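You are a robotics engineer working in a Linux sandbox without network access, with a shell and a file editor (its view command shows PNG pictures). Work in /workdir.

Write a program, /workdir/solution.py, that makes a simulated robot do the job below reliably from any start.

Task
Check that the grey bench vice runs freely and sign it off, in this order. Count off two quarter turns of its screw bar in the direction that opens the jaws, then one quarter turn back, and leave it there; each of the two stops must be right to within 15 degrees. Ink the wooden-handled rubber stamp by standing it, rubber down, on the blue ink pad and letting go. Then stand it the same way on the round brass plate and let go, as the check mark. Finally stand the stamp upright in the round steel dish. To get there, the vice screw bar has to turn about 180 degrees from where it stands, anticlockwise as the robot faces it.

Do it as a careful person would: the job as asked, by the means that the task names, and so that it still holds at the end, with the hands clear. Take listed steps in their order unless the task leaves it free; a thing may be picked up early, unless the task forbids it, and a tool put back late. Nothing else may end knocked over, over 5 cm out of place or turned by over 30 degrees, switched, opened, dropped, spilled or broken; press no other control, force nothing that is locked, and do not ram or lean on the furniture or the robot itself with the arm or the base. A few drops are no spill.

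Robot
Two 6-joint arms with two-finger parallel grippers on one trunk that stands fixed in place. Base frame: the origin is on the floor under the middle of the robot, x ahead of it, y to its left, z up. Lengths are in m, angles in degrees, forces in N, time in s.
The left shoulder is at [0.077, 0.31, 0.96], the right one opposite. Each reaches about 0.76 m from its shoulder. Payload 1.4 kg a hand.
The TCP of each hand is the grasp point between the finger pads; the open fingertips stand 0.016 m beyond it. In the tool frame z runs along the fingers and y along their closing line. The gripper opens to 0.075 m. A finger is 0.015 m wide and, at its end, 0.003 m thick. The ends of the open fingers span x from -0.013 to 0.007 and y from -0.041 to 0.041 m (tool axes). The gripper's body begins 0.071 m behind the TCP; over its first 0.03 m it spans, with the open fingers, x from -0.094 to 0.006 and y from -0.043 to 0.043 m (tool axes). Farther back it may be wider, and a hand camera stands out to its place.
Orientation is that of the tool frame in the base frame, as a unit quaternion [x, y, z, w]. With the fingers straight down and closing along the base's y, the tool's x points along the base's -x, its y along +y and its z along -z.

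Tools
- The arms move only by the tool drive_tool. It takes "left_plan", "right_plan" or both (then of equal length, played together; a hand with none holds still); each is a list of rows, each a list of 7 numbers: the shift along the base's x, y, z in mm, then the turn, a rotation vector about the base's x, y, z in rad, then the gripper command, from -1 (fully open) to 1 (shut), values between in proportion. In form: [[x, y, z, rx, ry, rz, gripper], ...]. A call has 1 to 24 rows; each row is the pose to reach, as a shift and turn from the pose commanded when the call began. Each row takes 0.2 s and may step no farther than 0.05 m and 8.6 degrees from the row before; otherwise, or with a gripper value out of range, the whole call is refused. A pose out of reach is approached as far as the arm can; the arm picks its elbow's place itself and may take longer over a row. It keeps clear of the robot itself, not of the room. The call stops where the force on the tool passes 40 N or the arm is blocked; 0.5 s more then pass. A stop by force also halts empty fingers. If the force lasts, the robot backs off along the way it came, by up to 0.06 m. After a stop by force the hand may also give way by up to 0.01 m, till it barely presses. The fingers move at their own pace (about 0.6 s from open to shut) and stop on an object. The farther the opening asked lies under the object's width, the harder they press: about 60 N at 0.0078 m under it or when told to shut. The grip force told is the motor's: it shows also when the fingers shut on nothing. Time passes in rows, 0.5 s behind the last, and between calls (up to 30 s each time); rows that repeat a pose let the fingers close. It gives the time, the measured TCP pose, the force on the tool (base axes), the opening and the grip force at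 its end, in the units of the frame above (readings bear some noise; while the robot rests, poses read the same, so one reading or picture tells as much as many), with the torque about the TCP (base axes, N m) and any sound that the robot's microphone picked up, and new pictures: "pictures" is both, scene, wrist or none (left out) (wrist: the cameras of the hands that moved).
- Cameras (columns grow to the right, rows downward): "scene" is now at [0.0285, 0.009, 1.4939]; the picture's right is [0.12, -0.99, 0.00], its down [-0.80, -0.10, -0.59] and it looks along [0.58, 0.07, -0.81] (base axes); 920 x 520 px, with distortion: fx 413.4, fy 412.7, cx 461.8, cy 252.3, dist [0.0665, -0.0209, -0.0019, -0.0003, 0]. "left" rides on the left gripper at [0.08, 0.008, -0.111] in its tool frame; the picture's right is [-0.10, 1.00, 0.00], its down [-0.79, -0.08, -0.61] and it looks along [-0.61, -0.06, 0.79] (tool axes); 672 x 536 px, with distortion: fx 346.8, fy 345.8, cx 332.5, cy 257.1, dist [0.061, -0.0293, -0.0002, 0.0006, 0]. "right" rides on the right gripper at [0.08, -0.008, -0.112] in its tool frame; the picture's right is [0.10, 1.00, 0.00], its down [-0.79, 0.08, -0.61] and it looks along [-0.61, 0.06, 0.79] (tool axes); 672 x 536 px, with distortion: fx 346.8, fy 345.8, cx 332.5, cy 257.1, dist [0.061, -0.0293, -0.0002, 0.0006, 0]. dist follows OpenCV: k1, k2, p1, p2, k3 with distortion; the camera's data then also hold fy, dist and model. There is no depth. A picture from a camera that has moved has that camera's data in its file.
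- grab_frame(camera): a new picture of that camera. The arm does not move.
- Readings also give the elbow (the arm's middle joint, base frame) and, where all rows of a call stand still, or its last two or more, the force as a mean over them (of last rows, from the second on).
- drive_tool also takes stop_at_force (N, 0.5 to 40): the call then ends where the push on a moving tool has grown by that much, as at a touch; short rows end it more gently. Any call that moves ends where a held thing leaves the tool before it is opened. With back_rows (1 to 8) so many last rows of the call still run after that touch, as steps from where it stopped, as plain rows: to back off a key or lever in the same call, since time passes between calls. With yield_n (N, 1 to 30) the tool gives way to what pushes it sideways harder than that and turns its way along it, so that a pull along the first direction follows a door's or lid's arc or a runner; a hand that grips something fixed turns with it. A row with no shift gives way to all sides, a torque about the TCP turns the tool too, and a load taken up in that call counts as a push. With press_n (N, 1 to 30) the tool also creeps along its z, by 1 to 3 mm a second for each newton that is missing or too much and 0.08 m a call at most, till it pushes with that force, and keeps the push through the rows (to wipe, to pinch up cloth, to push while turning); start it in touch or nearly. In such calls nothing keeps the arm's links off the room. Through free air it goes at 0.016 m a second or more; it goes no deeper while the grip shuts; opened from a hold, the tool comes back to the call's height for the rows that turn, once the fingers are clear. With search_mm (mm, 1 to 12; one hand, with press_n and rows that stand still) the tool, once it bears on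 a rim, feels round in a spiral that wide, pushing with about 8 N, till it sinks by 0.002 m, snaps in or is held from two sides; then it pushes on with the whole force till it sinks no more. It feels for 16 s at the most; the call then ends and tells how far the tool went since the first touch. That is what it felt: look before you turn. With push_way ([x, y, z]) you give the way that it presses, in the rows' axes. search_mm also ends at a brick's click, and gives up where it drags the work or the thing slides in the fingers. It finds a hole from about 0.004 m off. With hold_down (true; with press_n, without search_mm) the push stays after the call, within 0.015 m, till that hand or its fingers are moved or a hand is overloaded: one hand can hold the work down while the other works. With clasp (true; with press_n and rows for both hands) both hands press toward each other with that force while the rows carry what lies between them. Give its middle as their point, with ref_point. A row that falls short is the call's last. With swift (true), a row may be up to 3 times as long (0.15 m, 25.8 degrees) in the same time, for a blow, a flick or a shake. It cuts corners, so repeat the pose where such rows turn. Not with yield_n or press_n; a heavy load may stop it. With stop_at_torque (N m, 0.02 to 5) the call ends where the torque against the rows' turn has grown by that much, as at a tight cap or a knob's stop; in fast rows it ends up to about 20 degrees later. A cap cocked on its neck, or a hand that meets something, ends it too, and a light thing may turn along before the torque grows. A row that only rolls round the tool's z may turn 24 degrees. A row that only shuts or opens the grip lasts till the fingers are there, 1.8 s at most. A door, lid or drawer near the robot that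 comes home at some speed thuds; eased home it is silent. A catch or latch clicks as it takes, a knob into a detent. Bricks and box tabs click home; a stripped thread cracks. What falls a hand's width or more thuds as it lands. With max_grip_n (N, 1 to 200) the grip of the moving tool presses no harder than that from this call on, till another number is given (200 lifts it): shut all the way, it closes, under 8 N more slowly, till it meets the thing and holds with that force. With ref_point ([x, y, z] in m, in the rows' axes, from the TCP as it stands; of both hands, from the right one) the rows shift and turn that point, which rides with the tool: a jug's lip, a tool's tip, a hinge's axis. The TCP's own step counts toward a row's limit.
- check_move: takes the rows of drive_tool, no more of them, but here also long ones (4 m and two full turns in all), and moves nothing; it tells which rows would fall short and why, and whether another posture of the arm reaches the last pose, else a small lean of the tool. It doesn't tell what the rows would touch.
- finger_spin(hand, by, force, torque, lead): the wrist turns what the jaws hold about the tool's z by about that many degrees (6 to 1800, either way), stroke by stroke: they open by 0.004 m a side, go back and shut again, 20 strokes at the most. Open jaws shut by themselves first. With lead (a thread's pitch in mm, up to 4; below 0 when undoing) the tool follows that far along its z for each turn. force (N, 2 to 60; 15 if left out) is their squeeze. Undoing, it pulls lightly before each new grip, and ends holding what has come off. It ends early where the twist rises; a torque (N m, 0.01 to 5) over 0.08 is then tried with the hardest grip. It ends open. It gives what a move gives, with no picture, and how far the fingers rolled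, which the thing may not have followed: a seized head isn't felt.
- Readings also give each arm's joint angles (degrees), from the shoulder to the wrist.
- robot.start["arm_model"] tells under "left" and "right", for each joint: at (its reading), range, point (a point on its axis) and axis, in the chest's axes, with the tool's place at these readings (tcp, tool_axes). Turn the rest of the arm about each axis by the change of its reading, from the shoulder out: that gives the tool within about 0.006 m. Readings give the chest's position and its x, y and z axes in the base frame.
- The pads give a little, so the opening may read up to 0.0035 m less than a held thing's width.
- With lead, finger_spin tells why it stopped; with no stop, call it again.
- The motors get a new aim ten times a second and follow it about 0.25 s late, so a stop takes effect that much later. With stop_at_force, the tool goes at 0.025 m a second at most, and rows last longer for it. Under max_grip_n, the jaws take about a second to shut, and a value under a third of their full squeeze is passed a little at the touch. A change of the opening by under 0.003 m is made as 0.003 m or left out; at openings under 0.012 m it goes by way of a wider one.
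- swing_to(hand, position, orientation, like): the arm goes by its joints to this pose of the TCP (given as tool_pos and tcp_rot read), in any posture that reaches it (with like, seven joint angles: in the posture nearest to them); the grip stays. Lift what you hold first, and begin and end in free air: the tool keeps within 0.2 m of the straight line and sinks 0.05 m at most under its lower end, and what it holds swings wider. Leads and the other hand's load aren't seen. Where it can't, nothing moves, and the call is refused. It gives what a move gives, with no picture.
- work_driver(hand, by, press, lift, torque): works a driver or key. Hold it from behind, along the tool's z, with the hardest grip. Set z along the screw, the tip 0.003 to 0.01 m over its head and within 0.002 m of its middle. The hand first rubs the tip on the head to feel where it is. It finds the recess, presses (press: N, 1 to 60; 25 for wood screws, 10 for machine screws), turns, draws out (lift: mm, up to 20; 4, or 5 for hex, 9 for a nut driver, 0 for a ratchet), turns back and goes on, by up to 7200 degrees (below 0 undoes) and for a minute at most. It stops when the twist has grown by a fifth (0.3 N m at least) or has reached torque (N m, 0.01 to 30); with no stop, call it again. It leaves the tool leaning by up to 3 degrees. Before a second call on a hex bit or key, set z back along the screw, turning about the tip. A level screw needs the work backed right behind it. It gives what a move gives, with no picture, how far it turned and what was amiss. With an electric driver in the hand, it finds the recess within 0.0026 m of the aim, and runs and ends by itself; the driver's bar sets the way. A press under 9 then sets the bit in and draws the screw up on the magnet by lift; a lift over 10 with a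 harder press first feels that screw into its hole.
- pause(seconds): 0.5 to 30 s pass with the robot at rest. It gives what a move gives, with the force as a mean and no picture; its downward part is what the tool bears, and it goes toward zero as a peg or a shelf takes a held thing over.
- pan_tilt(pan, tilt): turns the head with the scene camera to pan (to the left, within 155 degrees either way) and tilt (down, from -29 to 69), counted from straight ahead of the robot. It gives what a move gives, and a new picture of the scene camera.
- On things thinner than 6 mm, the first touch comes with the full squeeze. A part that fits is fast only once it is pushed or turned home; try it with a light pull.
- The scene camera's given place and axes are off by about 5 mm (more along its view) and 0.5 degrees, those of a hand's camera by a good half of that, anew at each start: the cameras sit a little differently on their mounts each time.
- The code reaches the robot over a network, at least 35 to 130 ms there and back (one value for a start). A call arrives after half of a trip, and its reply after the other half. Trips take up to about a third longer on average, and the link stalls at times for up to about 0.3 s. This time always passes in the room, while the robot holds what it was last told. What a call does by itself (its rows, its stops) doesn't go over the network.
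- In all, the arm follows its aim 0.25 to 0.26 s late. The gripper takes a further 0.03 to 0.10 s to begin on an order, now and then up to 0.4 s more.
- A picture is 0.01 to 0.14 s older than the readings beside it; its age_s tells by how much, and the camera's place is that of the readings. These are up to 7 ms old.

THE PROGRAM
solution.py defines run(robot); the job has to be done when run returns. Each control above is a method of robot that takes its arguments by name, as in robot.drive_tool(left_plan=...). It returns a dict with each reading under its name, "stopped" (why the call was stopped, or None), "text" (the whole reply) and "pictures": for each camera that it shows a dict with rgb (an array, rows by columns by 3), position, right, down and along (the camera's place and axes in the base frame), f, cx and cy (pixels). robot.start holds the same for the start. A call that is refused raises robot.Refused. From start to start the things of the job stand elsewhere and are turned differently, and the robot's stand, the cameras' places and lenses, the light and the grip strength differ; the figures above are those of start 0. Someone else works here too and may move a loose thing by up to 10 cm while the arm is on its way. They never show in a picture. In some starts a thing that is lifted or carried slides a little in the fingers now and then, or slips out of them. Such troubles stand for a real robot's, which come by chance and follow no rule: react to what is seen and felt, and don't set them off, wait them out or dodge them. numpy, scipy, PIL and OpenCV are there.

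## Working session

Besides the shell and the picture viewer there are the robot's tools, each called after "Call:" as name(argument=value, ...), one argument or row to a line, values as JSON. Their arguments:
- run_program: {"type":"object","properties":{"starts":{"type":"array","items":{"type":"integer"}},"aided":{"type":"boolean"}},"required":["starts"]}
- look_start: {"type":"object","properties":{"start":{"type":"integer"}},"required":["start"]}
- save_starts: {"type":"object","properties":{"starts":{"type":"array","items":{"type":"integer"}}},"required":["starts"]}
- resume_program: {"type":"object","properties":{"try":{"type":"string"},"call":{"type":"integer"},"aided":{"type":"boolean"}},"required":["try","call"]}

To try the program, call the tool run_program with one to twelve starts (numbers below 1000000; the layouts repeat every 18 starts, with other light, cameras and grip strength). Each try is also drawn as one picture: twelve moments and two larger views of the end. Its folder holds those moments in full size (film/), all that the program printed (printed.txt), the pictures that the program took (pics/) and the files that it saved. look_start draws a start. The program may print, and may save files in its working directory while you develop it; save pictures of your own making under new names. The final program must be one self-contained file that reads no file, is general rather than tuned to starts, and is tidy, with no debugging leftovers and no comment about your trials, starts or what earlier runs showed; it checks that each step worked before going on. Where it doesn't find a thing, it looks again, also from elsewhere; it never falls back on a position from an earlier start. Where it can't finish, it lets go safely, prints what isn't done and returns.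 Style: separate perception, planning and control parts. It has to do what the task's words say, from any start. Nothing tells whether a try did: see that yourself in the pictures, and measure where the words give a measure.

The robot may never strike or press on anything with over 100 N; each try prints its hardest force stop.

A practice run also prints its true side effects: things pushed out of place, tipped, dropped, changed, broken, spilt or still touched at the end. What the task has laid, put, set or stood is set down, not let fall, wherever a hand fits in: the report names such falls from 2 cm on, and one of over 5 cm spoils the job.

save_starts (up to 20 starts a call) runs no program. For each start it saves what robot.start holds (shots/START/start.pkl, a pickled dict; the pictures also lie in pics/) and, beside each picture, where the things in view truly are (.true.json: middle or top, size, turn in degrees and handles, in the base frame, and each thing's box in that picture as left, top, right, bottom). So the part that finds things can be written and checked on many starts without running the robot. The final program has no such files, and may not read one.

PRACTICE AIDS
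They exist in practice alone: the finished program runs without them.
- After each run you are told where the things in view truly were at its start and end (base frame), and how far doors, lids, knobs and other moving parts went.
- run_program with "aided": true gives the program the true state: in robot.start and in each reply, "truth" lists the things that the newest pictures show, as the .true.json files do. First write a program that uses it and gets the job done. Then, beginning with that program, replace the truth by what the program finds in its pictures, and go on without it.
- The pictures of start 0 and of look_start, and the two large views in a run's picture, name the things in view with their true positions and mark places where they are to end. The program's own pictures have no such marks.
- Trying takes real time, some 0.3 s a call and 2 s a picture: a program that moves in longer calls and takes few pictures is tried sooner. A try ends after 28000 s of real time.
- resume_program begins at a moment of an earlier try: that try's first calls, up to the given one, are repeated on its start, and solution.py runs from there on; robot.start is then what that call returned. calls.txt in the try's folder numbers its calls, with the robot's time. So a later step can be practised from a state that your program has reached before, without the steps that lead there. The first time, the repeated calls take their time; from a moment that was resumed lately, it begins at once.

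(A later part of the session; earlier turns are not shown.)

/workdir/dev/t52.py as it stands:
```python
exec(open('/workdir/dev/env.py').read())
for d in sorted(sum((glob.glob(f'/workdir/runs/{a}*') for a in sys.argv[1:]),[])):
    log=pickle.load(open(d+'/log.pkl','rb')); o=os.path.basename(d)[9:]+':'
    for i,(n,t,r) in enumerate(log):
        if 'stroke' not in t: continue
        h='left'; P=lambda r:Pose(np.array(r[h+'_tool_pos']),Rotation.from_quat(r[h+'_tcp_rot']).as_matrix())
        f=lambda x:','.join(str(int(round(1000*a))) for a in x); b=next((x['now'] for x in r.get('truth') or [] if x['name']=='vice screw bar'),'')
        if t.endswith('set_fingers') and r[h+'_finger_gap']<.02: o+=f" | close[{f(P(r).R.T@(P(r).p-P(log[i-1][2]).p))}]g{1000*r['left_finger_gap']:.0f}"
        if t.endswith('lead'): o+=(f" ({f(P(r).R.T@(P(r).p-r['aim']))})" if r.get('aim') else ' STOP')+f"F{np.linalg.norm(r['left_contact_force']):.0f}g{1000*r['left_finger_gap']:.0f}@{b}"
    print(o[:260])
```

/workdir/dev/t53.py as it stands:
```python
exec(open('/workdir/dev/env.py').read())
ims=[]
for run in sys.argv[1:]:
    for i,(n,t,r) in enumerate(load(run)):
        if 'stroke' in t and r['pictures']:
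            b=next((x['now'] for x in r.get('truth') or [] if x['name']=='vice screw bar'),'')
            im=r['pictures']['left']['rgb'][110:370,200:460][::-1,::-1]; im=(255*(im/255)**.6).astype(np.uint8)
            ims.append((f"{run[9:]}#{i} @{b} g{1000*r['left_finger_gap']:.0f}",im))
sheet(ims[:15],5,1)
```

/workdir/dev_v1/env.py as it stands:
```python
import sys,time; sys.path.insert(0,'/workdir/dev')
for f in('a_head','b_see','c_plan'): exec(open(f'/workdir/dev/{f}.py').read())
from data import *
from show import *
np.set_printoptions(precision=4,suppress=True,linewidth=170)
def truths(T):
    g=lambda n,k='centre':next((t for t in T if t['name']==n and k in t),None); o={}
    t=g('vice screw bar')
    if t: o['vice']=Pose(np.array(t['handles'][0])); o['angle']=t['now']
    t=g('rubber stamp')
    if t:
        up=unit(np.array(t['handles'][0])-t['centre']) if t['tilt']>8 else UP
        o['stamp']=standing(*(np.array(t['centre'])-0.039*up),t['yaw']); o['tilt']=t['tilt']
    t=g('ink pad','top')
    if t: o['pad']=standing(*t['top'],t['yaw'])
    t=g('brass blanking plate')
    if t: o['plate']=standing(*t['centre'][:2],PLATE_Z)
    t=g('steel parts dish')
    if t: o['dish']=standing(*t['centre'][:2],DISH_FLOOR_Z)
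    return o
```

Call:
run_program(
  starts=[11,20,300,308,310],
  aided=true,
)

```text
start 11: the program crashed; ended at 222 s after 75 calls; force stops 0; side effects: none; picture: runs/023_start11/film.png
truly, at the start (base frame, m): vice screw bar middle [0.325, 0.21, 0.896], turned to 0.0 degrees (shut 0.0, open 200.0); rubber stamp middle [0.589, -0.136, 0.889], turned 90.0 degrees; ink pad top [0.512, 0.047, 0.864], turned -65.0 degrees; brass blanking plate middle [0.499, -0.105, 0.854], turned 180.0 degrees; steel parts dish middle [0.554, -0.384, 0.871], turned 174.0 degrees; vice jaw middle [0.4, 0.21, 0.92], slid to 0.0 (shut 0.0, open 0.08); pipe stub middle [0.715, -0.34, 0.913], turned -90.0 degrees; pipe stub middle [0.715, -0.38, 0.913], turned -105.0 degrees; pipe stand middle [0.715, -0.4, 0.867], turned -90.0 degrees; pipe stub middle [0.715, -0.42, 0.913], turned -120.0 degrees; pipe stub middle [0.715, -0.46, 0.913], turned -135.0 degrees; blue test piece middle [0.75, -0.21, 0.921], turned -50.0 degrees; ink pad middle [0.545, 0.062, 0.858], turned -65.0 degrees; steel tray middle [0.75, -0.15, 0.862], turned -92.0 degrees; red test piece middle [0.75, -0.15, 0.921], turned -70.0 degrees; stop end middle [0.713, -0.553, 0.873], turned -90.0 degrees
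truly, at the end (base frame, m): vice screw bar middle [0.325, 0.21, 0.896], turned to 14.5 degrees (shut 0.0, open 200.0); rubber stamp middle [0.589, -0.136, 0.889], turned 90.0 degrees; ink pad top [0.512, 0.047, 0.864], turned -65.0 degrees; brass blanking plate middle [0.499, -0.105, 0.854], turned 180.0 degrees; steel parts dish middle [0.554, -0.384, 0.871], turned 174.0 degrees; vice jaw middle [0.399, 0.21, 0.92], slid to 0.0002 (shut 0.0, open 0.08)
truly, parts that move: vice screw bar turns from 0 (shut) to 200 (open) degrees: 0 at the start, 0 to 16.6 on the way, 14.5 at the end; vice jaw slides from 0 (shut) to 80 (open) mm: 0 at the start, 0 to 0.3 on the way, 0.2 at the end; kitchen scale tare button slides from 0 (shut) to 2 (open) mm: -0 at the start, -0 to -0 on the way, -0 at the end
Taking the screw bar anew: it isn't between the pads.
Taking the screw bar anew: it isn't between the pads.
Traceback (most recent call last):
  File "solution.py", line 1191, in run
    try: real_run(REC)
         ~~~~~~~~^^^^^
  File "solution.py", line 1200, in real_run
    Job(robot).work_vice()
    ~~~~~~~~~~~~~~~~~~~~^^
  File "solution.py", line 1076, in work_vice
    crank.turn_to(stop)
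    ~~~~~~~~~~~~~^^^^^^
  File "solution.py", line 922, in turn_to
    raise Trouble("the screw bar doesn't come to its stop")
<run_path>.Trouble: the screw bar doesn't come to its stop

start 20: the program crashed; ended at 200 s after 79 calls; force stops 0; side effects: none; picture: runs/023_start20/film.png
truly, at the start (base frame, m): vice screw bar middle [0.375, 0.21, 0.896], turned to -0.0 degrees (shut 0.0, open 200.0); rubber stamp middle [0.654, -0.11, 0.889], turned 178.0 degrees; ink pad top [0.524, 0.037, 0.864], turned -63.0 degrees; brass blanking plate middle [0.482, -0.108, 0.854], turned 167.0 degrees; steel parts dish middle [0.591, -0.286, 0.871], turned 77.0 degrees; vice jaw middle [0.45, 0.21, 0.92], slid to -0.0 (shut 0.0, open 0.08); pipe stub middle [0.765, -0.34, 0.913], turned -90.0 degrees; pipe stub middle [0.765, -0.38, 0.913], turned -105.0 degrees; ink pad middle [0.556, 0.054, 0.858], turned -63.0 degrees; pipe stand middle [0.765, -0.4, 0.867], turned -90.0 degrees; pipe stub middle [0.765, -0.42, 0.913], turned -120.0 degrees; pipe stub middle [0.765, -0.46, 0.913], turned -135.0 degrees; blue test piece middle [0.8, -0.21, 0.921], turned -50.0 degrees; steel tray middle [0.8, -0.15, 0.862], turned -92.0 degrees; red test piece middle [0.8, -0.15, 0.921], turned -70.0 degrees; stop end middle [0.763, -0.553, 0.873], turned -90.0 degrees
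truly, at the end (base frame, m): vice screw bar middle [0.372, 0.21, 0.896], turned to 172.1 degrees (shut 0.0, open 200.0); rubber stamp middle [0.654, -0.11, 0.889], turned 178.0 degrees; ink pad top [0.524, 0.037, 0.864], turned -63.0 degrees; brass blanking plate middle [0.482, -0.108, 0.854], turned 167.0 degrees; steel parts dish middle [0.591, -0.286, 0.871], turned 77.0 degrees; vice jaw middle [0.447, 0.21, 0.92], slid to 0.0029 (shut 0.0, open 0.08)
truly, parts that move: vice screw bar turns from 0 (shut) to 200 (open) degrees: -0 at the start, -0 to 172.6 on the way, 172.1 at the end; vice jaw slides from 0 (shut) to 80 (open) mm: -0 at the start, -0 to 2.9 on the way, 2.9 at the end; kitchen scale tare button slides from 0 (shut) to 2 (open) mm: -0 at the start, -0 to -0 on the way, -0 at the end
Taking the screw bar anew: stopped in row 3 (left hand): the held thing left the tool; the commanded pose is now the measured one.
Taking the screw bar anew: stopped in row 18 (left hand): the force on the tool changed by as much as was asked; the commanded pose now lies on the row's line, as far along as the tool got.
Taking the screw bar anew: it isn't between the pads.
Taking the screw bar anew: it isn't between the pads.
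Traceback (most recent call last):
  File "solution.py", line 1191, in run
    try: real_run(REC)
         ~~~~~~~~^^^^^
  File "solution.py", line 1200, in real_run
    Job(robot).work_vice()
    ~~~~~~~~~~~~~~~~~~~~^^
  File "solution.py", line 1076, in work_vice
    crank.turn_to(stop)
    ~~~~~~~~~~~~~^^^^^^
  File "solution.py", line 922, in turn_to
    raise Trouble("the screw bar doesn't come to its stop")
<run_path>.Trouble: the screw bar doesn't come to its stop

start 300: the program crashed; ended at 222 s after 71 calls; force stops 0; side effects: none; picture: runs/023_start300/film.png
truly, at the start (base frame, m): vice screw bar middle [0.325, 0.21, 0.896], turned to 0.0 degrees (shut 0.0, open 200.0); rubber stamp middle [0.618, -0.155, 0.889], turned 4.0 degrees; ink pad top [0.588, 0.064, 0.864], turned 132.0 degrees; brass blanking plate middle [0.496, -0.129, 0.854], turned 4.0 degrees; steel parts dish middle [0.477, -0.32, 0.871], turned 122.0 degrees; vice jaw middle [0.4, 0.21, 0.92], slid to 0.0 (shut 0.0, open 0.08); ink pad middle [0.561, 0.04, 0.858], turned 132.0 degrees; pipe stub middle [0.715, -0.34, 0.913], turned -90.0 degrees; pipe stub middle [0.715, -0.38, 0.913], turned -105.0 degrees; pipe stand middle [0.715, -0.4, 0.867], turned -90.0 degrees; pipe stub middle [0.715, -0.42, 0.913], turned -120.0 degrees; kitchen scale tare button middle [0.704, 0.125, 0.869], slid to -0.0 (shut 0.0, open 0.002); pipe stub middle [0.715, -0.46, 0.913], turned -135.0 degrees
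truly, at the end (base frame, m): vice screw bar middle [0.325, 0.21, 0.896], turned to 19.5 degrees (shut 0.0, open 200.0); rubber stamp middle [0.618, -0.155, 0.889], turned 4.0 degrees; ink pad top [0.588, 0.064, 0.864], turned 132.0 degrees; brass blanking plate middle [0.496, -0.129, 0.854], turned 4.0 degrees; steel parts dish middle [0.477, -0.32, 0.871], turned 122.0 degrees; vice jaw middle [0.399, 0.21, 0.92], slid to 0.0003 (shut 0.0, open 0.08)
truly, parts that move: vice screw bar turns from 0 (shut) to 200 (open) degrees: 0 at the start, 0 to 21.1 on the way, 19.5 at the end; vice jaw slides from 0 (shut) to 80 (open) mm: 0 at the start, 0 to 0.4 on the way, 0.3 at the end; kitchen scale tare button slides from 0 (shut) to 2 (open) mm: -0 at the start, -0 to -0 on the way, -0 at the end
Taking the screw bar anew: it isn't between the pads.
Taking the screw bar anew: it isn't between the pads.
Taking the screw bar anew: it isn't between the pads.
Traceback (most recent call last):
  File "solution.py", line 1191, in run
    try: real_run(REC)
         ~~~~~~~~^^^^^
  File "solution.py", line 1200, in real_run
    Job(robot).work_vice()
    ~~~~~~~~~~~~~~~~~~~~^^
  File "solution.py", line 1076, in work_vice
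    crank.turn_to(stop)
    ~~~~~~~~~~~~~^^^^^^
  File "solution.py", line 922, in turn_to
    raise Trouble("the screw bar doesn't come to its stop")
<run_path>.Trouble: the screw bar doesn't come to its stop

start 308: the program crashed; ended at 217 s after 84 calls; force stops 0; side effects: none; picture: runs/023_start308/film.png
truly, at the start (base frame, m): vice screw bar middle [0.375, 0.21, 0.896], turned to 0.0 degrees (shut 0.0, open 200.0); rubber stamp middle [0.654, -0.11, 0.889], turned 178.0 degrees; ink pad top [0.524, 0.037, 0.864], turned -63.0 degrees; brass blanking plate middle [0.482, -0.108, 0.854], turned 167.0 degrees; steel parts dish middle [0.591, -0.286, 0.871], turned 77.0 degrees; vice jaw middle [0.45, 0.21, 0.92], slid to -0.0 (shut 0.0, open 0.08); pipe stub middle [0.765, -0.34, 0.913], turned -90.0 degrees; pipe stub middle [0.765, -0.38, 0.913], turned -105.0 degrees; ink pad middle [0.556, 0.054, 0.858], turned -63.0 degrees; pipe stand middle [0.765, -0.4, 0.867], turned -90.0 degrees; pipe stub middle [0.765, -0.42, 0.913], turned -120.0 degrees; pipe stub middle [0.765, -0.46, 0.913], turned -135.0 degrees; blue test piece middle [0.8, -0.21, 0.921], turned -50.0 degrees; steel tray middle [0.8, -0.15, 0.862], turned -92.0 degrees; red test piece middle [0.8, -0.15, 0.921], turned -70.0 degrees; stop end middle [0.763, -0.553, 0.873], turned -90.0 degrees
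truly, at the end (base frame, m): vice screw bar middle [0.372, 0.21, 0.896], turned to 169.1 degrees (shut 0.0, open 200.0); rubber stamp middle [0.654, -0.11, 0.889], turned 178.0 degrees; ink pad top [0.524, 0.037, 0.864], turned -63.0 degrees; brass blanking plate middle [0.482, -0.108, 0.854], turned 167.0 degrees; steel parts dish middle [0.591, -0.286, 0.871], turned 77.0 degrees; vice jaw middle [0.447, 0.21, 0.92], slid to 0.0028 (shut 0.0, open 0.08)
truly, parts that move: vice screw bar turns from 0 (shut) to 200 (open) degrees: 0 at the start, 0 to 169.3 on the way, 169.1 at the end; vice jaw slides from 0 (shut) to 80 (open) mm: -0 at the start, -0 to 2.8 on the way, 2.8 at the end; kitchen scale tare button slides from 0 (shut) to 2 (open) mm: -0 at the start, -0 to -0 on the way, -0 at the end
Taking the screw bar anew: stopped in row 17 (left hand): the force on the tool changed by as much as was asked; the commanded pose now lies on the row's line, as far along as the tool got.
Taking the screw bar anew: stopped in row 9 (left hand): the force on the tool changed by as much as was asked; the commanded pose now lies on the row's line, as far along as the tool got.
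Taking the screw bar anew: it isn't between the pads.
Traceback (most recent call last):
  File "solution.py", line 1191, in run
    try: real_run(REC)
         ~~~~~~~~^^^^^
  File "solution.py", line 1200, in real_run
    Job(robot).work_vice()
    ~~~~~~~~~~~~~~~~~~~~^^
  File "solution.py", line 1076, in work_vice
    crank.turn_to(stop)
    ~~~~~~~~~~~~~^^^^^^
  File "solution.py", line 922, in turn_to
    raise Trouble("the screw bar doesn't come to its stop")
<run_path>.Trouble: the screw bar doesn't come to its stop

start 310: the program crashed; ended at 214 s after 87 calls; force stops 0; side effects: none; picture: runs/023_start310/film.png
truly, at the start (base frame, m): vice screw bar middle [0.375, 0.21, 0.896], turned to 0.0 degrees (shut 0.0, open 200.0); rubber stamp middle [0.656, -0.2, 0.889], turned -32.0 degrees; ink pad top [0.536, -0.006, 0.864], turned -47.0 degrees; brass blanking plate middle [0.532, -0.138, 0.854], turned -91.0 degrees; steel parts dish middle [0.612, -0.404, 0.871], turned -167.0 degrees; vice jaw middle [0.45, 0.21, 0.92], slid to 0.0 (shut 0.0, open 0.08); ink pad middle [0.563, 0.019, 0.858], turned -47.0 degrees; pipe stub middle [0.765, -0.34, 0.913], turned -90.0 degrees; pipe stub middle [0.765, -0.38, 0.913], turned -105.0 degrees; pipe stand middle [0.765, -0.4, 0.867], turned -90.0 degrees; pipe stub middle [0.765, -0.42, 0.913], turned -120.0 degrees; pipe stub middle [0.765, -0.46, 0.913], turned -135.0 degrees; blue test piece middle [0.8, -0.21, 0.921], turned -50.0 degrees; steel tray middle [0.8, -0.15, 0.862], turned -92.0 degrees; red test piece middle [0.8, -0.15, 0.921], turned -70.0 degrees; stop end middle [0.763, -0.553, 0.873], turned -90.0 degrees
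truly, at the end (base frame, m): vice screw bar middle [0.373, 0.21, 0.896], turned to 114.0 degrees (shut 0.0, open 200.0); rubber stamp middle [0.656, -0.2, 0.889], turned -32.0 degrees; ink pad top [0.536, -0.006, 0.864], turned -47.0 degrees; brass blanking plate middle [0.532, -0.138, 0.854], turned -91.0 degrees; steel parts dish middle [0.612, -0.404, 0.871], turned -167.0 degrees; vice jaw middle [0.448, 0.21, 0.92], slid to 0.0019 (shut 0.0, open 0.08)
truly, parts that move: vice screw bar turns from 0 (shut) to 200 (open) degrees: 0 at the start, 0 to 125.2 on the way, 114 at the end; vice jaw slides from 0 (shut) to 80 (open) mm: 0 at the start, 0 to 2.1 on the way, 1.9 at the end; kitchen scale tare button slides from 0 (shut) to 2 (open) mm: -0 at the start, -0 to -0 on the way, -0 at the end
Taking the screw bar anew: it isn't between the pads.
Taking the screw bar anew: stopped in row 17 (left hand): the force on the tool changed by as much as was asked; the commanded pose now lies on the row's line, as far along as the tool got.
Taking the screw bar anew: stopped in row 9 (left hand): the force on the tool changed by as much as was asked; the commanded pose now lies on the row's line, as far along as the tool got.
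Taking the screw bar anew: it isn't between the pads.
Taking the screw bar anew: stopped in row 10 (left hand): the force on the tool changed by as much as was asked; the commanded pose now lies on the row's line, as far along as the tool got.
Taking the screw bar anew: it isn't between the pads.
Taking the screw bar anew: stopped in row 11 (left hand): the force on the tool changed by as much as was asked; the commanded pose now lies on the row's line, as far along as the tool got.
Traceback (most recent call last):
  File "solution.py", line 1191, in run
    try: real_run(REC)
         ~~~~~~~~^^^^^
  File "solution.py", line 1200, in real_run
    Job(robot).work_vice()
    ~~~~~~~~~~~~~~~~~~~~^^
  File "solution.py", line 1076, in work_vice
    crank.turn_to(stop)
    ~~~~~~~~~~~~~^^^^^^
  File "solution.py", line 922, in turn_to
    raise Trouble("the screw bar doesn't come to its stop")
<run_path>.Trouble: the screw bar doesn't come to its stop
```

```bash
cd /workdir && r=$(ls runs | tail -1 | cut -c1-3); python3 dev/t52.py $r; grep -h STOP runs/$r*/trace.txt | cut -c1-150; python3 dev/t53.py ${r}_start11 ${r}_start20
```

```text
11: | close[-1,8,1]g14 (-3,-2,0)F3g14@0.0 (2,-1,-2)F4g14@14.3 (1,-1,-1)F4g14@16.5 | close[-1,1,1]g16 (1,6,1)F5g16@16.3 (1,6,2)F3g16@16.3 (1,2,0)F1g16@16.3 | close[-1,1,1]g16 (1,6,1)F2g16@16.0 (1,7,2)F6g16@16.0 (0,4,1)F2g16@16.0 | close[0,-1,1]g14 (1,7,1)F6g14@
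20: | close[1,-6,0]g13 (3,-13,-4)F7g15@77.6 STOPF1g13@95.3 | close[1,0,1]g16 STOPF4g15@144.1 | close[5,3,3]g14 (0,-15,0)F5g14@162.2 (0,-16,0)F3g14@168.4 (2,-16,1)F5g15@170.6 | close[-1,-1,1]g15 (0,-6,0)F3g15@170.9 (0,-8,0)F3g15@171.9 (0,-9,0)F4g15@172.5 | clos
300: | close[0,1,2]g16 | close[0,0,2]g16 | close[0,-1,2]g16 | close[0,0,2]g13 (-2,-1,0)F2g13@1.3 (3,-2,-2)F5g13@18.4 (2,-2,-2)F3g13@20.4 | close[1,-4,0]g14 (1,8,2)F4g14@20.5 (1,7,2)F4g13@20.5 | close[1,-3,1]g16 (1,7,2)F6g16@20.1 (1,7,2)F3g16@19.9 | close[0,-2,
308: | close[1,-7,1]g15 (7,-11,-1)F5g15@78.8 STOPF3g18@127.6 | close[-1,2,0]g16 STOPF6g16@136.0 | close[1,3,1]g16 (1,-15,0)F4g16@156.3 (0,-15,1)F2g16@163.7 (-1,-15,2)F4g16@165.8 | close[1,2,0]g16 (0,-7,1)F2g16@166.2 (0,-8,1)F4g16@167.0 | close[0,2,1]g14 (0,-5,
310: | close[0,-1,1]g16 | close[0,-3,0]g13 (0,-7,-1)F6g14@84.1 STOPF4g14@124.0 | close[1,4,0]g13 STOPF5g15@125.2 | close[2,3,2]g16 | close[4,5,1]g13 STOPF5g15@120.0 | close[0,3,0]g16 | close[1,5,0]g15 STOPF2g15@113.9
  STOP 15 turn_to.stroke.lead stopped in row 3 (left hand): the held thing left the tool; the commanded pose is now the measured one
  STOP 24 turn_to.stroke.lead stopped in row 18 (left hand): the force on the tool changed by as much as was asked; the commanded pose now l
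  STOP 14 turn_to.stroke.lead stopped in row 17 (left hand): the force on the tool changed by as much as was asked; the commanded pose now l
  STOP 26 turn_to.stroke.lead stopped in row 9 (left hand): the force on the tool changed by as much as was asked; the commanded pose now li
  STOP 23 turn_to.stroke.lead stopped in row 17 (left hand): the force on the tool changed by as much as was asked; the commanded pose now l
  STOP 35 turn_to.stroke.lead stopped in row 9 (left hand): the force on the tool changed by as much as was asked; the commanded pose now li
  STOP 58 turn_to.stroke.lead stopped in row 10 (left hand): the force on the tool changed by as much as was asked; the commanded pose now l
  STOP 81 turn_to.stroke.lead stopped in row 11 (left hand): the force on the tool changed by as much as was asked; the commanded pose now l
```

View /workdir/pics/sheet.png

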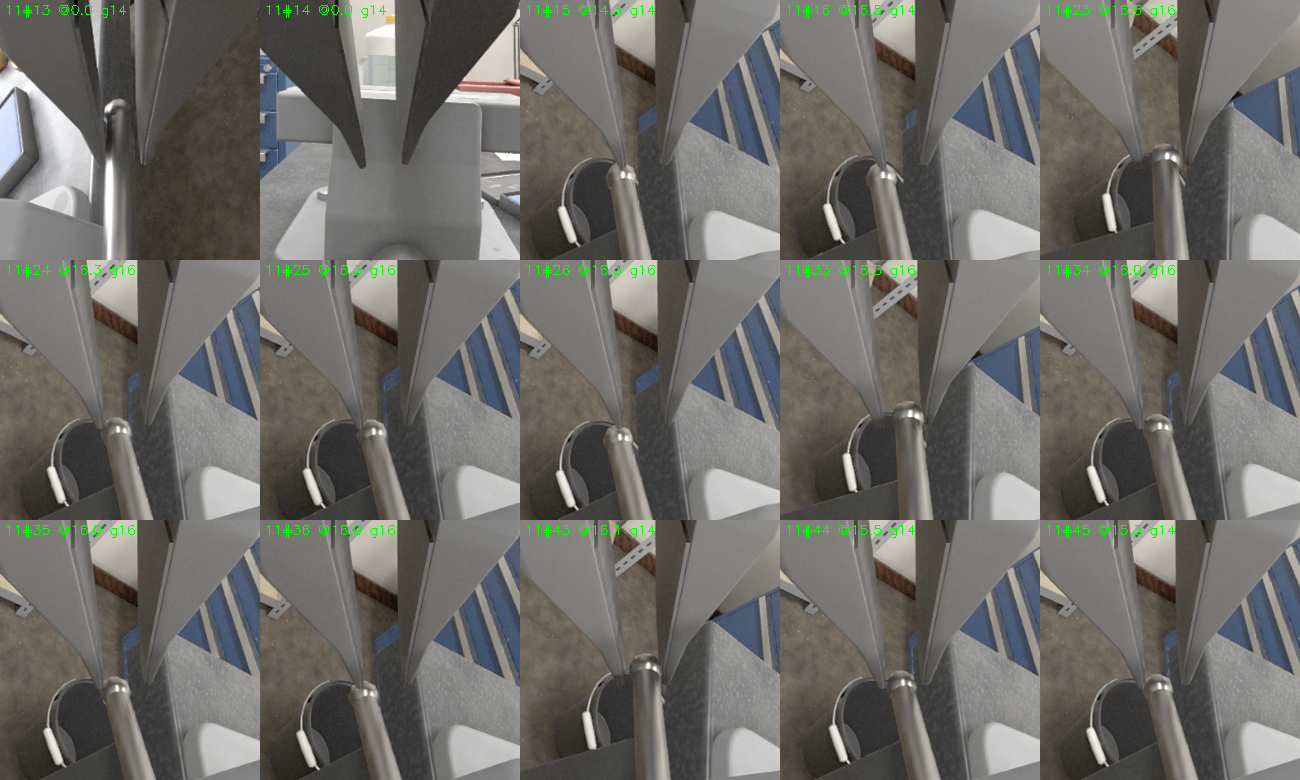

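```bash
cd /workdir && cat build.sh && ./build.sh && wc -l solution.py dev/[a-e]_*.py && ls
```

```text
#!/bin/sh
# build.sh [dev [extra.py]]
cd /workdir && cat dev/a_head.py dev/b_see.py dev/c_plan.py dev/d_arm.py dev/e_job.py > solution.py
[ "$1" = dev ] && cat dev/rec.py $2 >> solution.py
python3 -c "import runpy; runpy.run_path('solution.py')" && wc -l solution.py
1125 solution.py
  1125 solution.py
   128 dev/a_head.py
   361 dev/b_see.py
   302 dev/c_plan.py
   257 dev/d_arm.py
    77 dev/e_job.py
  2250 total
build.sh
crop.py
dev
dev_v1
dev_v16
pics
runs
shots
solution.py
start0
summ.py
```

```bash
cd /workdir && cat dev/a_head.py dev/b_see.py
```

```text
"""Check the bench vice and sign it off with the rubber stamp.

The vice's screw bar is pinched at one end and cranked half a turn anticlockwise and a
quarter turn back. The stamp is then stood on the ink pad, on the brass plate and in the
steel dish. The head camera finds the things; the hand cameras guide every grasp and
every setting down. Lengths are in metres and angles in degrees, in the base frame.
"""
from contextlib import suppress
from dataclasses import dataclass, field, replace

import cv2
import numpy as np
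from scipy.spatial import cKDTree
from scipy.spatial.transform import Rotation

# ======================================================================================
# The things of the job
# ======================================================================================

BENCH_Z = 0.85
WORK_AREA = ((0.28, 0.86), (-0.62, 0.42))        # x and y limits of the search

HUB_Z = BENCH_Z + 0.046                          # axis of the vice screw
BAR_BALL = 0.076                                 # from the hub to the middle of an end ball
BENCH_CORNER = (0.065, 0.10)                     # the bench's front left corner, from the hub

KNOB_Z = 0.062                                   # from the stamp's rubber to its knob's middle
STAMP_RADIUS = 0.035                             # of the circle round its block

PAD_RADIUS, PAD_Z = 0.125, BENCH_Z + 0.014       # the radius takes in the open lid
PLATE_RADIUS, PLATE_Z = 0.050, BENCH_Z + 0.009
DISH_RADIUS, DISH_RIM_Z, DISH_FLOOR_Z = 0.074, BENCH_Z + 0.042, BENCH_Z + 0.014

UP = np.array([0.0, 0.0, 1.0])


class Trouble(Exception):
    """A step did not work; the message says which."""


# ======================================================================================
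# Geometry
# ======================================================================================

def unit(v):
    v = np.asarray(v, float)
    return v / np.maximum(np.linalg.norm(v, axis=-1, keepdims=True), 1e-12)


def turn(vector):
    """Rotation matrix of a rotation vector in radians."""
    return Rotation.from_rotvec(vector).as_matrix()


def turn_of(matrix):
    return Rotation.from_matrix(matrix).as_rotvec()


def about(axis, degrees):
    return turn(np.radians(degrees)[..., None] * np.asarray(axis, float))


def wrap(degrees, period=360.0):
    return (degrees + period / 2) % period - period / 2


def tool_axes(heading, tilt):
    """Fingers tilted from straight down toward a heading, their closing line level."""
    return about(UP, heading) @ about([0, -1, 0], tilt) @ np.diag([-1.0, 1.0, -1.0])


@dataclass(frozen=True)
class Pose:
    """A place p and axes R (as columns). Either may be a stack of several."""
    p: np.ndarray
    R: np.ndarray = field(default_factory=lambda: np.eye(3))

    def __matmul__(self, other):
        return Pose(self.p + self.R @ other.p, self.R @ other.R)

    def inverse(self):
        return Pose(-self.R.T @ self.p, self.R.T)

    def carry(self, points):
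        """Points of this frame, in the frame that it stands in."""
        return self.p + np.asarray(points, float) @ self.R.T

    def shifted(self, by):
        return Pose(self.p + by, self.R)

    def backed(self, distance):
        return Pose(self.p - distance * self.R[..., 2], self.R)

    def toward(self, other, share):
        return Pose(self.p + share * (other.p - self.p),
                    turn(share * turn_of(other.R @ self.R.T)) @ self.R)

    def distance(self, other):
        """How far two poses are apart; a turn counts by what it does at 5 cm."""
        return max(np.linalg.norm(self.p - other.p), 0.05 * np.linalg.norm(turn_of(other.R @ self.R.T)))

    @property
    def yaw(self):
        return float(np.degrees(np.arctan2(self.R[1, 0] - self.R[0, 1], self.R[0, 0] + self.R[1, 1])))

    @property
    def lean(self):
        return float(np.degrees(np.arccos(np.clip(self.R[2, 2], -1, 1))))


def standing(x, y, z, yaw=0.0):
    return Pose(np.array([x, y, z], float), about(UP, yaw))


@dataclass
class Layout:
    """Where the things are. Pad, plate and dish are given by the surface to stand on."""
    vice: Pose = None
    bar: float = None                # the screw bar's angle, anticlockwise from level
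    stamp: Pose = None
    pad: Pose = None
    plate: Pose = None
    dish: Pose = None
    bare: np.ndarray = None          # spots of the bench with room for the stamp
    clutter: cKDTree = None          # x and y of whatever else is on the bench
    missed: tuple = ()               # places of the stamp and tool axes at which a grasp failed


# ======================================================================================
# Perception
# ======================================================================================

# Hue and its tolerance in degrees, and the saturation from which a pixel counts in full.
COLOURS = {"wood": (48.0, 16.0, 0.45), "brass": (80.0, 30.0, 0.40), "felt": (-115.0, 30.0, 0.42)}


class View:
    """One picture without its distortion and colour cast, and the edges in it.

    Places and directions in the picture are complex numbers: column + 1j * row.
    """

    def __init__(self, picture):
        self.lens = np.array([[picture["f"], 0, picture["cx"]], [0, picture["fy"], picture["cy"]], [0, 0, 1]])
        axes = Rotation.from_matrix(np.column_stack([picture["right"], picture["down"], picture["along"]]))
        self.camera = Pose(np.array(picture["position"], float), axes.as_matrix())
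        height, width = picture["rgb"].shape[:2]
        columns, rows = cv2.initUndistortRectifyMap(self.lens, np.array(picture["dist"], float), None,
                                                    self.lens, (width, height), cv2.CV_32FC1)
        self.valid = (np.abs(columns - width / 2) < width / 2 - 3) & (np.abs(rows - height / 2) < height / 2 - 3)
        self.valid[[0, -1]] = self.valid[:, [0, -1]] = False
        rgb = cv2.remap(picture["rgb"].astype(np.float32), columns, rows, cv2.INTER_LINEAR, None, cv2.BORDER_REPLICATE)
        rgb = cv2.GaussianBlur(rgb, (0, 0), 0.7)
        grey = rgb.mean(-1)
        red, green, blue = np.moveaxis(np.minimum((rgb + 10) * self.white_balance(rgb), 265), -1, 0)
        tint = (red - green + 1j * (green - blue)) / (np.minimum(grey, 80) + 10)
        self.cues = {"light": 2 * np.log(grey + 25)}
        for name, (hue, tolerance, full) in COLOURS.items():
            off = wrap(np.degrees(np.angle(tint)) - hue) / tolerance
            self.cues[name] = np.clip(np.abs(tint) / full * 1.5 - 0.5, 0, 1) * np.clip(1.5 - 1.5 * off ** 2, 0, 1)
        self.fields = {}

    def white_balance(self, rgb):
        """Gains for red, green and blue that make the bench top grey."""
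        spots = self.project(grid(np.arange(0.42, 0.9, 0.004), np.arange(-0.6, 0.4, 0.004), [BENCH_Z]))
        colours = self.read(rgb, spots[self.read(self.valid, spots)])
        tints = np.log((colours + 10) / (colours[:, 1:2] + 10))
        weights = np.clip(colours.mean(1) - 20, 0, 80) * (colours.max(1) < 245)
        cast = np.zeros(3)
        for width in (0.2, 0.12, 0.08, 0.06):
            near = weights * np.exp(-np.sum(((tints - cast) / width) ** 2, 1))
            cast = near @ tints / (near.sum() + 1e-6)
        return np.exp(cast.max() - cast)

    def project(self, points):
        seen = (points - self.camera.p) @ (self.camera.R @ self.lens.T)
        return (seen[..., 0] + 1j * seen[..., 1]) / np.maximum(seen[..., 2], 0.01)

    def scale(self, place):
        """Pixels to the metre at a place."""
        return self.lens[0, 0] / max((place - self.camera.p) @ self.camera.R[:, 2], 0.05)

    @staticmethod
    def read(image, spots):
        return image[np.clip(spots.imag + 0.5, 0, image.shape[0] - 1).astype(np.int32),
                     np.clip(spots.real + 0.5, 0, image.shape[1] - 1).astype(np.int32)]

    def hide(self, parts):
        """Disregard what these convex bodies cover."""
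        covered = np.zeros(self.valid.shape, np.uint8)
        for part in parts:
            spots = self.project(part)
            cv2.fillConvexPoly(covered, cv2.convexHull(np.column_stack([spots.real, spots.imag]).astype(np.int32)), 1)
        self.valid &= covered == 0
        self.fields = {}

    def edges(self, cue, blur, spots, normals):
        """How clearly an edge with these outward normals lies at these spots, from -1 to 1.

        A named cue has to fall outward; the cue None takes any edge or line of brightness.
        """
        blur = max(round(2 * blur) / 2, 0.5)
        if (cue, blur) not in self.fields:
            def smooth(image):
                return cv2.GaussianBlur(image.astype(np.float32), (0, 0), blur)

            down, right = np.gradient(smooth(self.cues[cue]) if cue else self.cues["light"])
            slope = -(right + 1j * down)
            if cue:
                slope *= 2.5 * np.hypot(blur, 1)
                field = slope / np.hypot(np.abs(slope), 0.5)
            else:
                twice = slope ** 2
                field = (smooth(twice.real) + 1j * smooth(twice.imag)) / (smooth(np.abs(twice)) + 0.02 / blur)
            self.fields[cue, blur] = field * self.valid
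        return (self.read(self.fields[cue, blur], spots) * np.conj(normals if cue else normals ** 2)).real


def grid(xs, ys, zs):
    return np.stack(np.meshgrid(xs, ys, zs, indexing="ij"), -1).reshape(-1, 3)


def box(x, y, z):
    return grid(x, y, z).astype(float)


def lathe(profile, axis=2, sides=24):
    """Points of a round body; the profile lists pairs of place along the axis and radius."""
    angles = np.arange(sides) * 2 * np.pi / sides
    rings = [np.column_stack([radius * np.cos(angles), radius * np.sin(angles), np.full(sides, at)])
             for at, radius in profile]
    return np.roll(np.concatenate(rings), axis + 1, axis=1)


@dataclass
class Shape:
    """Convex parts, given by their points, whose joint silhouette stands out by a cue.

    Only the stretches of the silhouette between the two heights count.
    """
    cue: str
    parts: list
    heights: tuple = (-np.inf, np.inf)

    def outline(self, view, pose, step):
        """Points of the silhouette, step pixels apart, in the thing's frame; and their normals."""
        rims = []
        for part in self.parts:
            spots = view.project(pose.carry(part))
            order = cv2.convexHull(np.column_stack([spots.real, spots.imag]).astype(np.float32), returnPoints=False)[:, 0]
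            sides = np.roll(spots[order], -1) - spots[order]
            rims.append((part[order], spots[order], np.abs(sides), -1j * sides / (np.abs(sides) + 1e-9)))
        points, normals = [], []
        for index, (corners, _, lengths, outward) in enumerate(rims):
            ends = np.cumsum(lengths)
            at = np.arange(step / 2, ends[-1], step)
            side = np.searchsorted(ends, at)
            share = ((ends[side] - at) / lengths[side])[:, None]
            along = share * corners[side] + (1 - share) * np.roll(corners, -1, 0)[side]
            spots = view.project(pose.carry(along))
            free = (along[:, 2] > self.heights[0]) & (along[:, 2] < self.heights[1])
            for _, others, _, faces in rims[:index] + rims[index + 1:]:
                free &= ((spots[:, None] + outward[side, None] - others) * np.conj(faces)).real.max(1) > 0
            points.append(along[free])
            normals.append(outward[side][free])
        return np.concatenate(points), np.concatenate(normals)


@dataclass
class Match:
    pose: Pose
    score: float


def search(view, shapes, poses, shifts, step, keep=1):
    """The best matches among the given poses, each tried at all of the shifts."""
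    matches = []
    for pose in poses:
        blur, scores, total = 0.6 * step * view.scale(pose.p), 0.0, 0
        for shape in shapes:
            points, normals = shape.outline(view, pose, 2 * blur)
            spots = view.project(pose.carry(points) + shifts[:, None])
            scores, total = scores + view.edges(shape.cue, blur, spots, normals).sum(1), total + len(points)
        matches.append(Match(pose.shifted(shifts[np.argmax(scores)]), scores.max() / total))
    return sorted(matches, key=lambda match: -match.score)[:keep]


def refine(view, shapes, pose, expected, spread, reach):
    """Draw the outlines onto the edges near them.

    The pose is held to the expected one by its spread: x, y, z and the turns about them.
    """
    spread = np.array([*spread[:3], *np.radians(spread[3:])])
    scale, ticks = view.scale(pose.p), np.linspace(-1, 1, 15)
    for width in np.geomspace(max(reach * scale, 4.0), max(0.0015 * scale, 2.5), 12):
        stiffness = np.diag(spread ** -2.0)
        pull = stiffness @ np.r_[expected.p - pose.p, turn_of(expected.R @ pose.R.T)]
        clear = []
        for shape in shapes:
            points, normals = shape.outline(view, pose, max(0.0015 * scale, 1.5))
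            places = pose.carry(points)
            spots = view.project(places)
            found = view.edges(shape.cue, width / 5, spots[:, None] + width * ticks * normals[:, None], normals[:, None])
            votes = np.maximum(found, 0) ** 8 * np.exp(-2 * ticks ** 2) + 1e-12
            offsets = width * (votes @ ticks) / votes.sum(1)
            trust = votes.max(1) ** 0.25 / (1 + (2.5 * offsets / width) ** 2) / (10 * width)
            nudges = [np.broadcast_to(axis, places.shape) for axis in np.eye(3)] + \
                     [np.cross(axis, places - pose.p) for axis in np.eye(3)]
            slopes = np.array([((view.project(places + 1e-4 * nudge) - spots) * np.conj(normals)).real / 1e-4
                               for nudge in nudges])
            stiffness += (slopes * trust) @ slopes.T
            pull += (slopes * trust) @ offsets
            clear.append(found[:, 3:-3].max(1)[view.read(view.valid, spots)])
        change = np.linalg.solve(stiffness, pull)
        pose = Pose(pose.p + change[:3], turn(change[3:]) @ pose.R)
    clear = np.concatenate(clear)
    return Match(pose, float(np.maximum(clear, 0).sum() / max(len(clear), 50)))


def rounded_block(half_length, half_width, bottom, top, edge):
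    return np.concatenate([box([-half_length + a, half_length - a], [-half_width + b, half_width - b], [bottom + c, top - c])
                           for a, b, c in ((0, edge, edge), (edge, 0, edge), (edge, edge, 0))])


STAMP_PARTS = [
    rounded_block(0.0302, 0.0147, 0.004, 0.0174, 0.002), lathe([(0.0174, 0.0084), (0.0358, 0.0067)]),
    lathe([(0.0358, 0.0067), (0.0538, 0.0136), (0.0595, 0.0153), (0.0690, 0.0137), (0.0741, 0.0067), (0.0764, 0.001)])]
STAMP = [Shape("wood", STAMP_PARTS), Shape("light", STAMP_PARTS, (-1, 0.0065)),
         Shape(None, [box([-0.0295, 0.0295], [-0.014, 0.014], [0.0167]), *STAMP_PARTS[1:]])]
STAMP_HULL = [box([-0.035, 0.035], [-0.020, 0.020], [-0.004, 0.023]), lathe([(0.02, 0.012), (0.06, 0.02), (0.082, 0.016)])]
PAD = [Shape("felt", [box([-0.0492, 0.0492], [-0.0305, 0.0305], [0])])]
PLATE = [Shape("brass", [lathe([(0, 0.0495), (-0.006, 0.0495)], sides=48)])]
DISH = [Shape(None, [lathe([(0.027, DISH_RADIUS)], sides=48)]), Shape("light", [lathe([(0, 0.0617)], sides=48)])]
VICE_PARTS = [
    np.concatenate([box([0.018], [-0.0365, 0.0365], [-0.02, 0.0335]), box([0.0395, 0.07], [-0.0365, 0.0365], [-0.02, 0.078])]),
    box([0.0625, 0.1005], [-0.0735, 0.0735], [0.0535, 0.078]),
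    box([0.09, 0.111], [-0.04, 0.04], [-0.02, 0.078]), box([0.09, 0.1805], [-0.036, 0.036], [-0.02, 0.033]),
    np.concatenate([box([0.086, 0.182], [-0.083, 0.083], [-0.046, -0.031]), box([0.074, 0.194], [-0.071, 0.071], [-0.046, -0.031])])]
HUB = lathe([(-0.013, 0.0135), (0.018, 0.0135)], 0)
ROD = lathe([(0.016, 0.004), (0.071, 0.004)], 1, 12)
BALL = lathe([(0.071, 0.003), (0.0745, 0.0056), (0.078, 0.0056), (0.083, 0.001)], 1, 12)
VICE = [Shape(None, VICE_PARTS, (-0.015, 1)), Shape(None, VICE_PARTS, (-1, -0.025)),
        Shape(None, [box([0.0395], [-0.0365, 0.0365], [0.0779, 0.078])]), Shape(None, [HUB])]
BENCH_EDGE = [Shape(None, [box([0.0695, 0.07], [-0.26, -0.09], [BENCH_Z - HUB_Z])])]


def finger_parts(gap):
    """The two fingers in the tool frame, with a little to spare."""
    finger = np.concatenate([box([-0.014, 0.008], [-0.001, 0.006], [0.018]), box([-0.06, 0.008], [-0.001, 0.044], [-0.065])])
    return [(finger + [0, gap / 2, 0]) * [1, side, 1] for side in (1, -1)]


def bar_shape(angle):
    """The screw bar in the vice's frame, turned anticlockwise from level."""
    spun = Pose(np.zeros(3), about([-1, 0, 0], angle))
    return [Shape(None, [spun.carry(part * [1, end, 1]) for part in (ROD, BALL) for end in (1, -1)])]


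# The surfaces that the stamp is stood on: looks, height, and the turns that tell apart.
SURFACES = {"pad": (PAD, PAD_Z, np.arange(0.0, 180.0, 12.0)),
            "plate": (PLATE, PLATE_Z, [0.0]), "dish": (DISH, DISH_FLOOR_Z, [0.0])}

# How far a thing may be from its expected pose: along x, y and z, and turned about them.
RESTING = (0.02, 0.02, 0.0005, 0.3, 0.3, 30.0)
LOOSELY = (0.012, 0.012, 0.012, 6.0, 6.0, 6.0)
ROUGHLY = (0.010, 0.010, 0.008, 3.5, 3.5, 10.0)
CLOSELY = (0.004, 0.004, 0.004, 3.0, 3.0, 4.0)


def find_on_bench(view, shapes, poses, area, step):
    """The best match anywhere in an area for a thing that rests in one of these poses."""
    places = grid(*(np.arange(*limits, step) for limits in area), [0])
    if shapes[0].cue in COLOURS:
        heart = poses[0].p + poses[0].R[2] @ np.concatenate(shapes[0].parts).mean(0) * UP
        coloured = cv2.blur(view.cues[shapes[0].cue], (int(0.05 * view.scale(heart + places.mean(0))),) * 2)
        places = places[view.read(coloured, view.project(places + heart)) > 0.1]
    tiles = np.floor(places[:, 0] / 0.18) + 100 * np.floor(places[:, 1] / 0.18)
    matches = []
    for tile in np.unique(tiles):
        middle = places[tiles == tile].mean(0)
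        matches += search(view, shapes, [pose.shifted(middle) for pose in poses], places[tiles == tile] - middle, step, 2)
    matches = sorted(matches, key=lambda match: -match.score)[:4]
    return max((refine(view, shapes, match.pose, match.pose, RESTING, step) for match in matches),
               key=lambda match: match.score, default=Match(poses[0], 0.0))


def find_near(view, shapes, expected, spread, turns):
    """The best match near an expected pose, as the camera sees it."""
    step, reach, ray = 0.003, 3.5 * spread[0], unit(expected.p - view.camera.p)
    across = np.arange(-reach, reach + step / 2, step)
    sideways = unit(np.cross(ray, UP))
    shifts = grid(across, across, [0]) @ np.array([sideways, np.cross(ray, sideways), ray])
    poses = [Pose(expected.p + depth * spread[0] * ray, turn(np.radians(vector)) @ expected.R)
             for vector in turns for depth in (-2, -1, 0, 1, 2)]
    matches = [refine(view, shapes, match.pose, expected, spread, 0.005)
               for match in search(view, shapes, poses, shifts, step, keep=5)]
    return max(matches, key=lambda match: match.score - 0.01 * np.sum(((match.pose.p - expected.p) / spread[:3]) ** 2))


def locate(view, shapes, expected, spread, least):
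    """The pose of a thing in a close view; None unless it shows clearly where it is expected."""
    axes = np.diag(spread[3:])[np.array(spread[3:]) > 3]
    turns = 1.5 * np.concatenate([np.zeros((1, 3)), axes, -axes])
    match = find_near(view, shapes, expected, spread, turns)
    if np.linalg.norm(match.pose.p - expected.p) > 1.5 * spread[0]:
        match = find_near(view, shapes, Pose(match.pose.p, expected.R), spread, turns)
    near = np.linalg.norm(match.pose.p - expected.p) < 4 * spread[0]
    return match.pose if near and match.score > least else None


def bar_angle(view, vice, expected, within):
    """The bar's angle near an expected one, and by how much it stands out from all others."""
    angles = expected + np.arange(-within, within + 0.5, 1.0)
    scores = np.array([search(view, bar_shape(angle), [vice], np.zeros((1, 3)), 0.0025)[0].score for angle in angles])
    scores = np.maximum(scores - np.median(scores), 1e-6)
    off = np.abs(wrap(angles - angles[np.argmax(scores)], 180))
    return float(np.average(angles[off < 8], weights=scores[off < 8] ** 2)), scores.max() - scores[off > 14].max()


def locate_bar(view, vice, expected):
    """The vice's pose and the bar's angle in a close view; None if they don't show clearly."""
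    for _ in range(3):
        match = max((find_near(view, VICE + BENCH_EDGE + bar_shape(expected + off), vice, LOOSELY, grid([-4, 0, 4], [0], [0]))
                     for off in (-6, -2, 2, 6)), key=lambda match: match.score)
        angle, lead = bar_angle(view, match.pose, expected, 45)
        if abs(angle - expected) < 7:
            return (match.pose, angle) if match.score > 0.38 and lead > 0.1 else None
        expected = angle
    return None


def survey_vice(view):
    """The vice and its bar's angle by name, if the head camera sees them."""
    poses, found = [standing(0, 0, HUB_Z, yaw) for yaw in (-8.0, 0.0, 8.0)], []
    for shapes in (VICE, VICE + bar_shape(0.0)):
        pose = find_on_bench(view, shapes, poses, WORK_AREA, 0.008).pose
        angle = bar_angle(view, pose, 80.0, 89)[0]
        found.append((refine(view, VICE + bar_shape(angle), pose, pose, RESTING, 0.004), angle))
    match, angle = max(found, key=lambda pair: pair[0].score)
    return {"vice": match.pose, "bar": bar_angle(view, match.pose, angle, 30)[0]} if match.score > 0.54 else {}


def survey_bench(view, known):
    """The loose things that the head camera sees, by name, and the room between them."""
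    corner = known.vice.p[:2] + BENCH_CORNER
    area, found = ((corner[0], WORK_AREA[0][1]), (WORK_AREA[1][0], corner[1])), {}
    for name, (shapes, height, yaws) in SURFACES.items():
        match = find_on_bench(view, shapes, [standing(0, 0, height, yaw) for yaw in yaws], area, 0.005)
        if match.score > 0.55:
            found[name] = match.pose
    surfaces = [found.get(name, getattr(known, name)) for name in SURFACES]
    surfaces = [surface for surface in surfaces if surface is not None]
    poses = [standing(0, 0, PLATE_Z, yaw) for yaw in np.arange(0.0, 180.0, 15.0)]
    match = find_on_bench(view, STAMP[:1], poses, area, 0.004)
    stamp = rest_on(view, match.pose, surfaces)
    if surfaces and match.score > (0.6 if stamp.p[2] < BENCH_Z + 0.001 else 0.5):
        view.hide([stamp.carry(part) for part in STAMP_HULL])
        found["stamp"] = stamp
        found["bare"], found["clutter"] = map_bench(view, area, surfaces + [known.vice.shifted([0.11, 0, 0])])
    return found


def rest_on(view, stamp, surfaces):
    """Slide a stamp along the line of sight onto the surface that it stands on, or the bench."""
    ray = (stamp.p - view.camera.p) / (stamp.p[2] - view.camera.p[2])
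    for surface in surfaces:
        rested = stamp.shifted((surface.p[2] - stamp.p[2]) * ray)
        if np.linalg.norm(rested.p - surface.p) < 0.05:
            return rested
    return stamp.shifted((BENCH_Z - stamp.p[2]) * ray)


def map_bench(view, area, things):
    """Spots of the bench that have room for the stamp, and the clutter apart from known things."""
    step = 0.002
    xs, ys = (np.arange(*limits, step) for limits in area)
    places = grid(xs, ys, [BENCH_Z]).reshape(len(xs), len(ys), 3)
    edged = np.hypot(*np.gradient(cv2.GaussianBlur(view.cues["light"], (0, 0), 1.0))) > 0.13
    plain = ~view.read(edged & view.valid, view.project(places))
    plain[[0, -1]] = plain[:, [0, -1]] = False
    apart = np.min([np.linalg.norm((places - thing.p)[..., :2], axis=-1) for thing in things], 0)
    patches = cv2.connectedComponents(plain.astype(np.uint8), connectivity=4)[1]
    bench = plain & np.isin(patches, patches[apart < 0.07])
    room = step * cv2.distanceTransform(bench.astype(np.uint8), cv2.DIST_L2, 5)
    bare = (room > STAMP_RADIUS + 0.015) & (apart < 0.2)
    clutter = ~bench & (apart > 0.13) & (places[..., 0] > xs[0] + 0.04)
    return places[::10, ::10][bare[::10, ::10]], cKDTree(places[::3, ::3][clutter[::3, ::3]][:, :2])
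```

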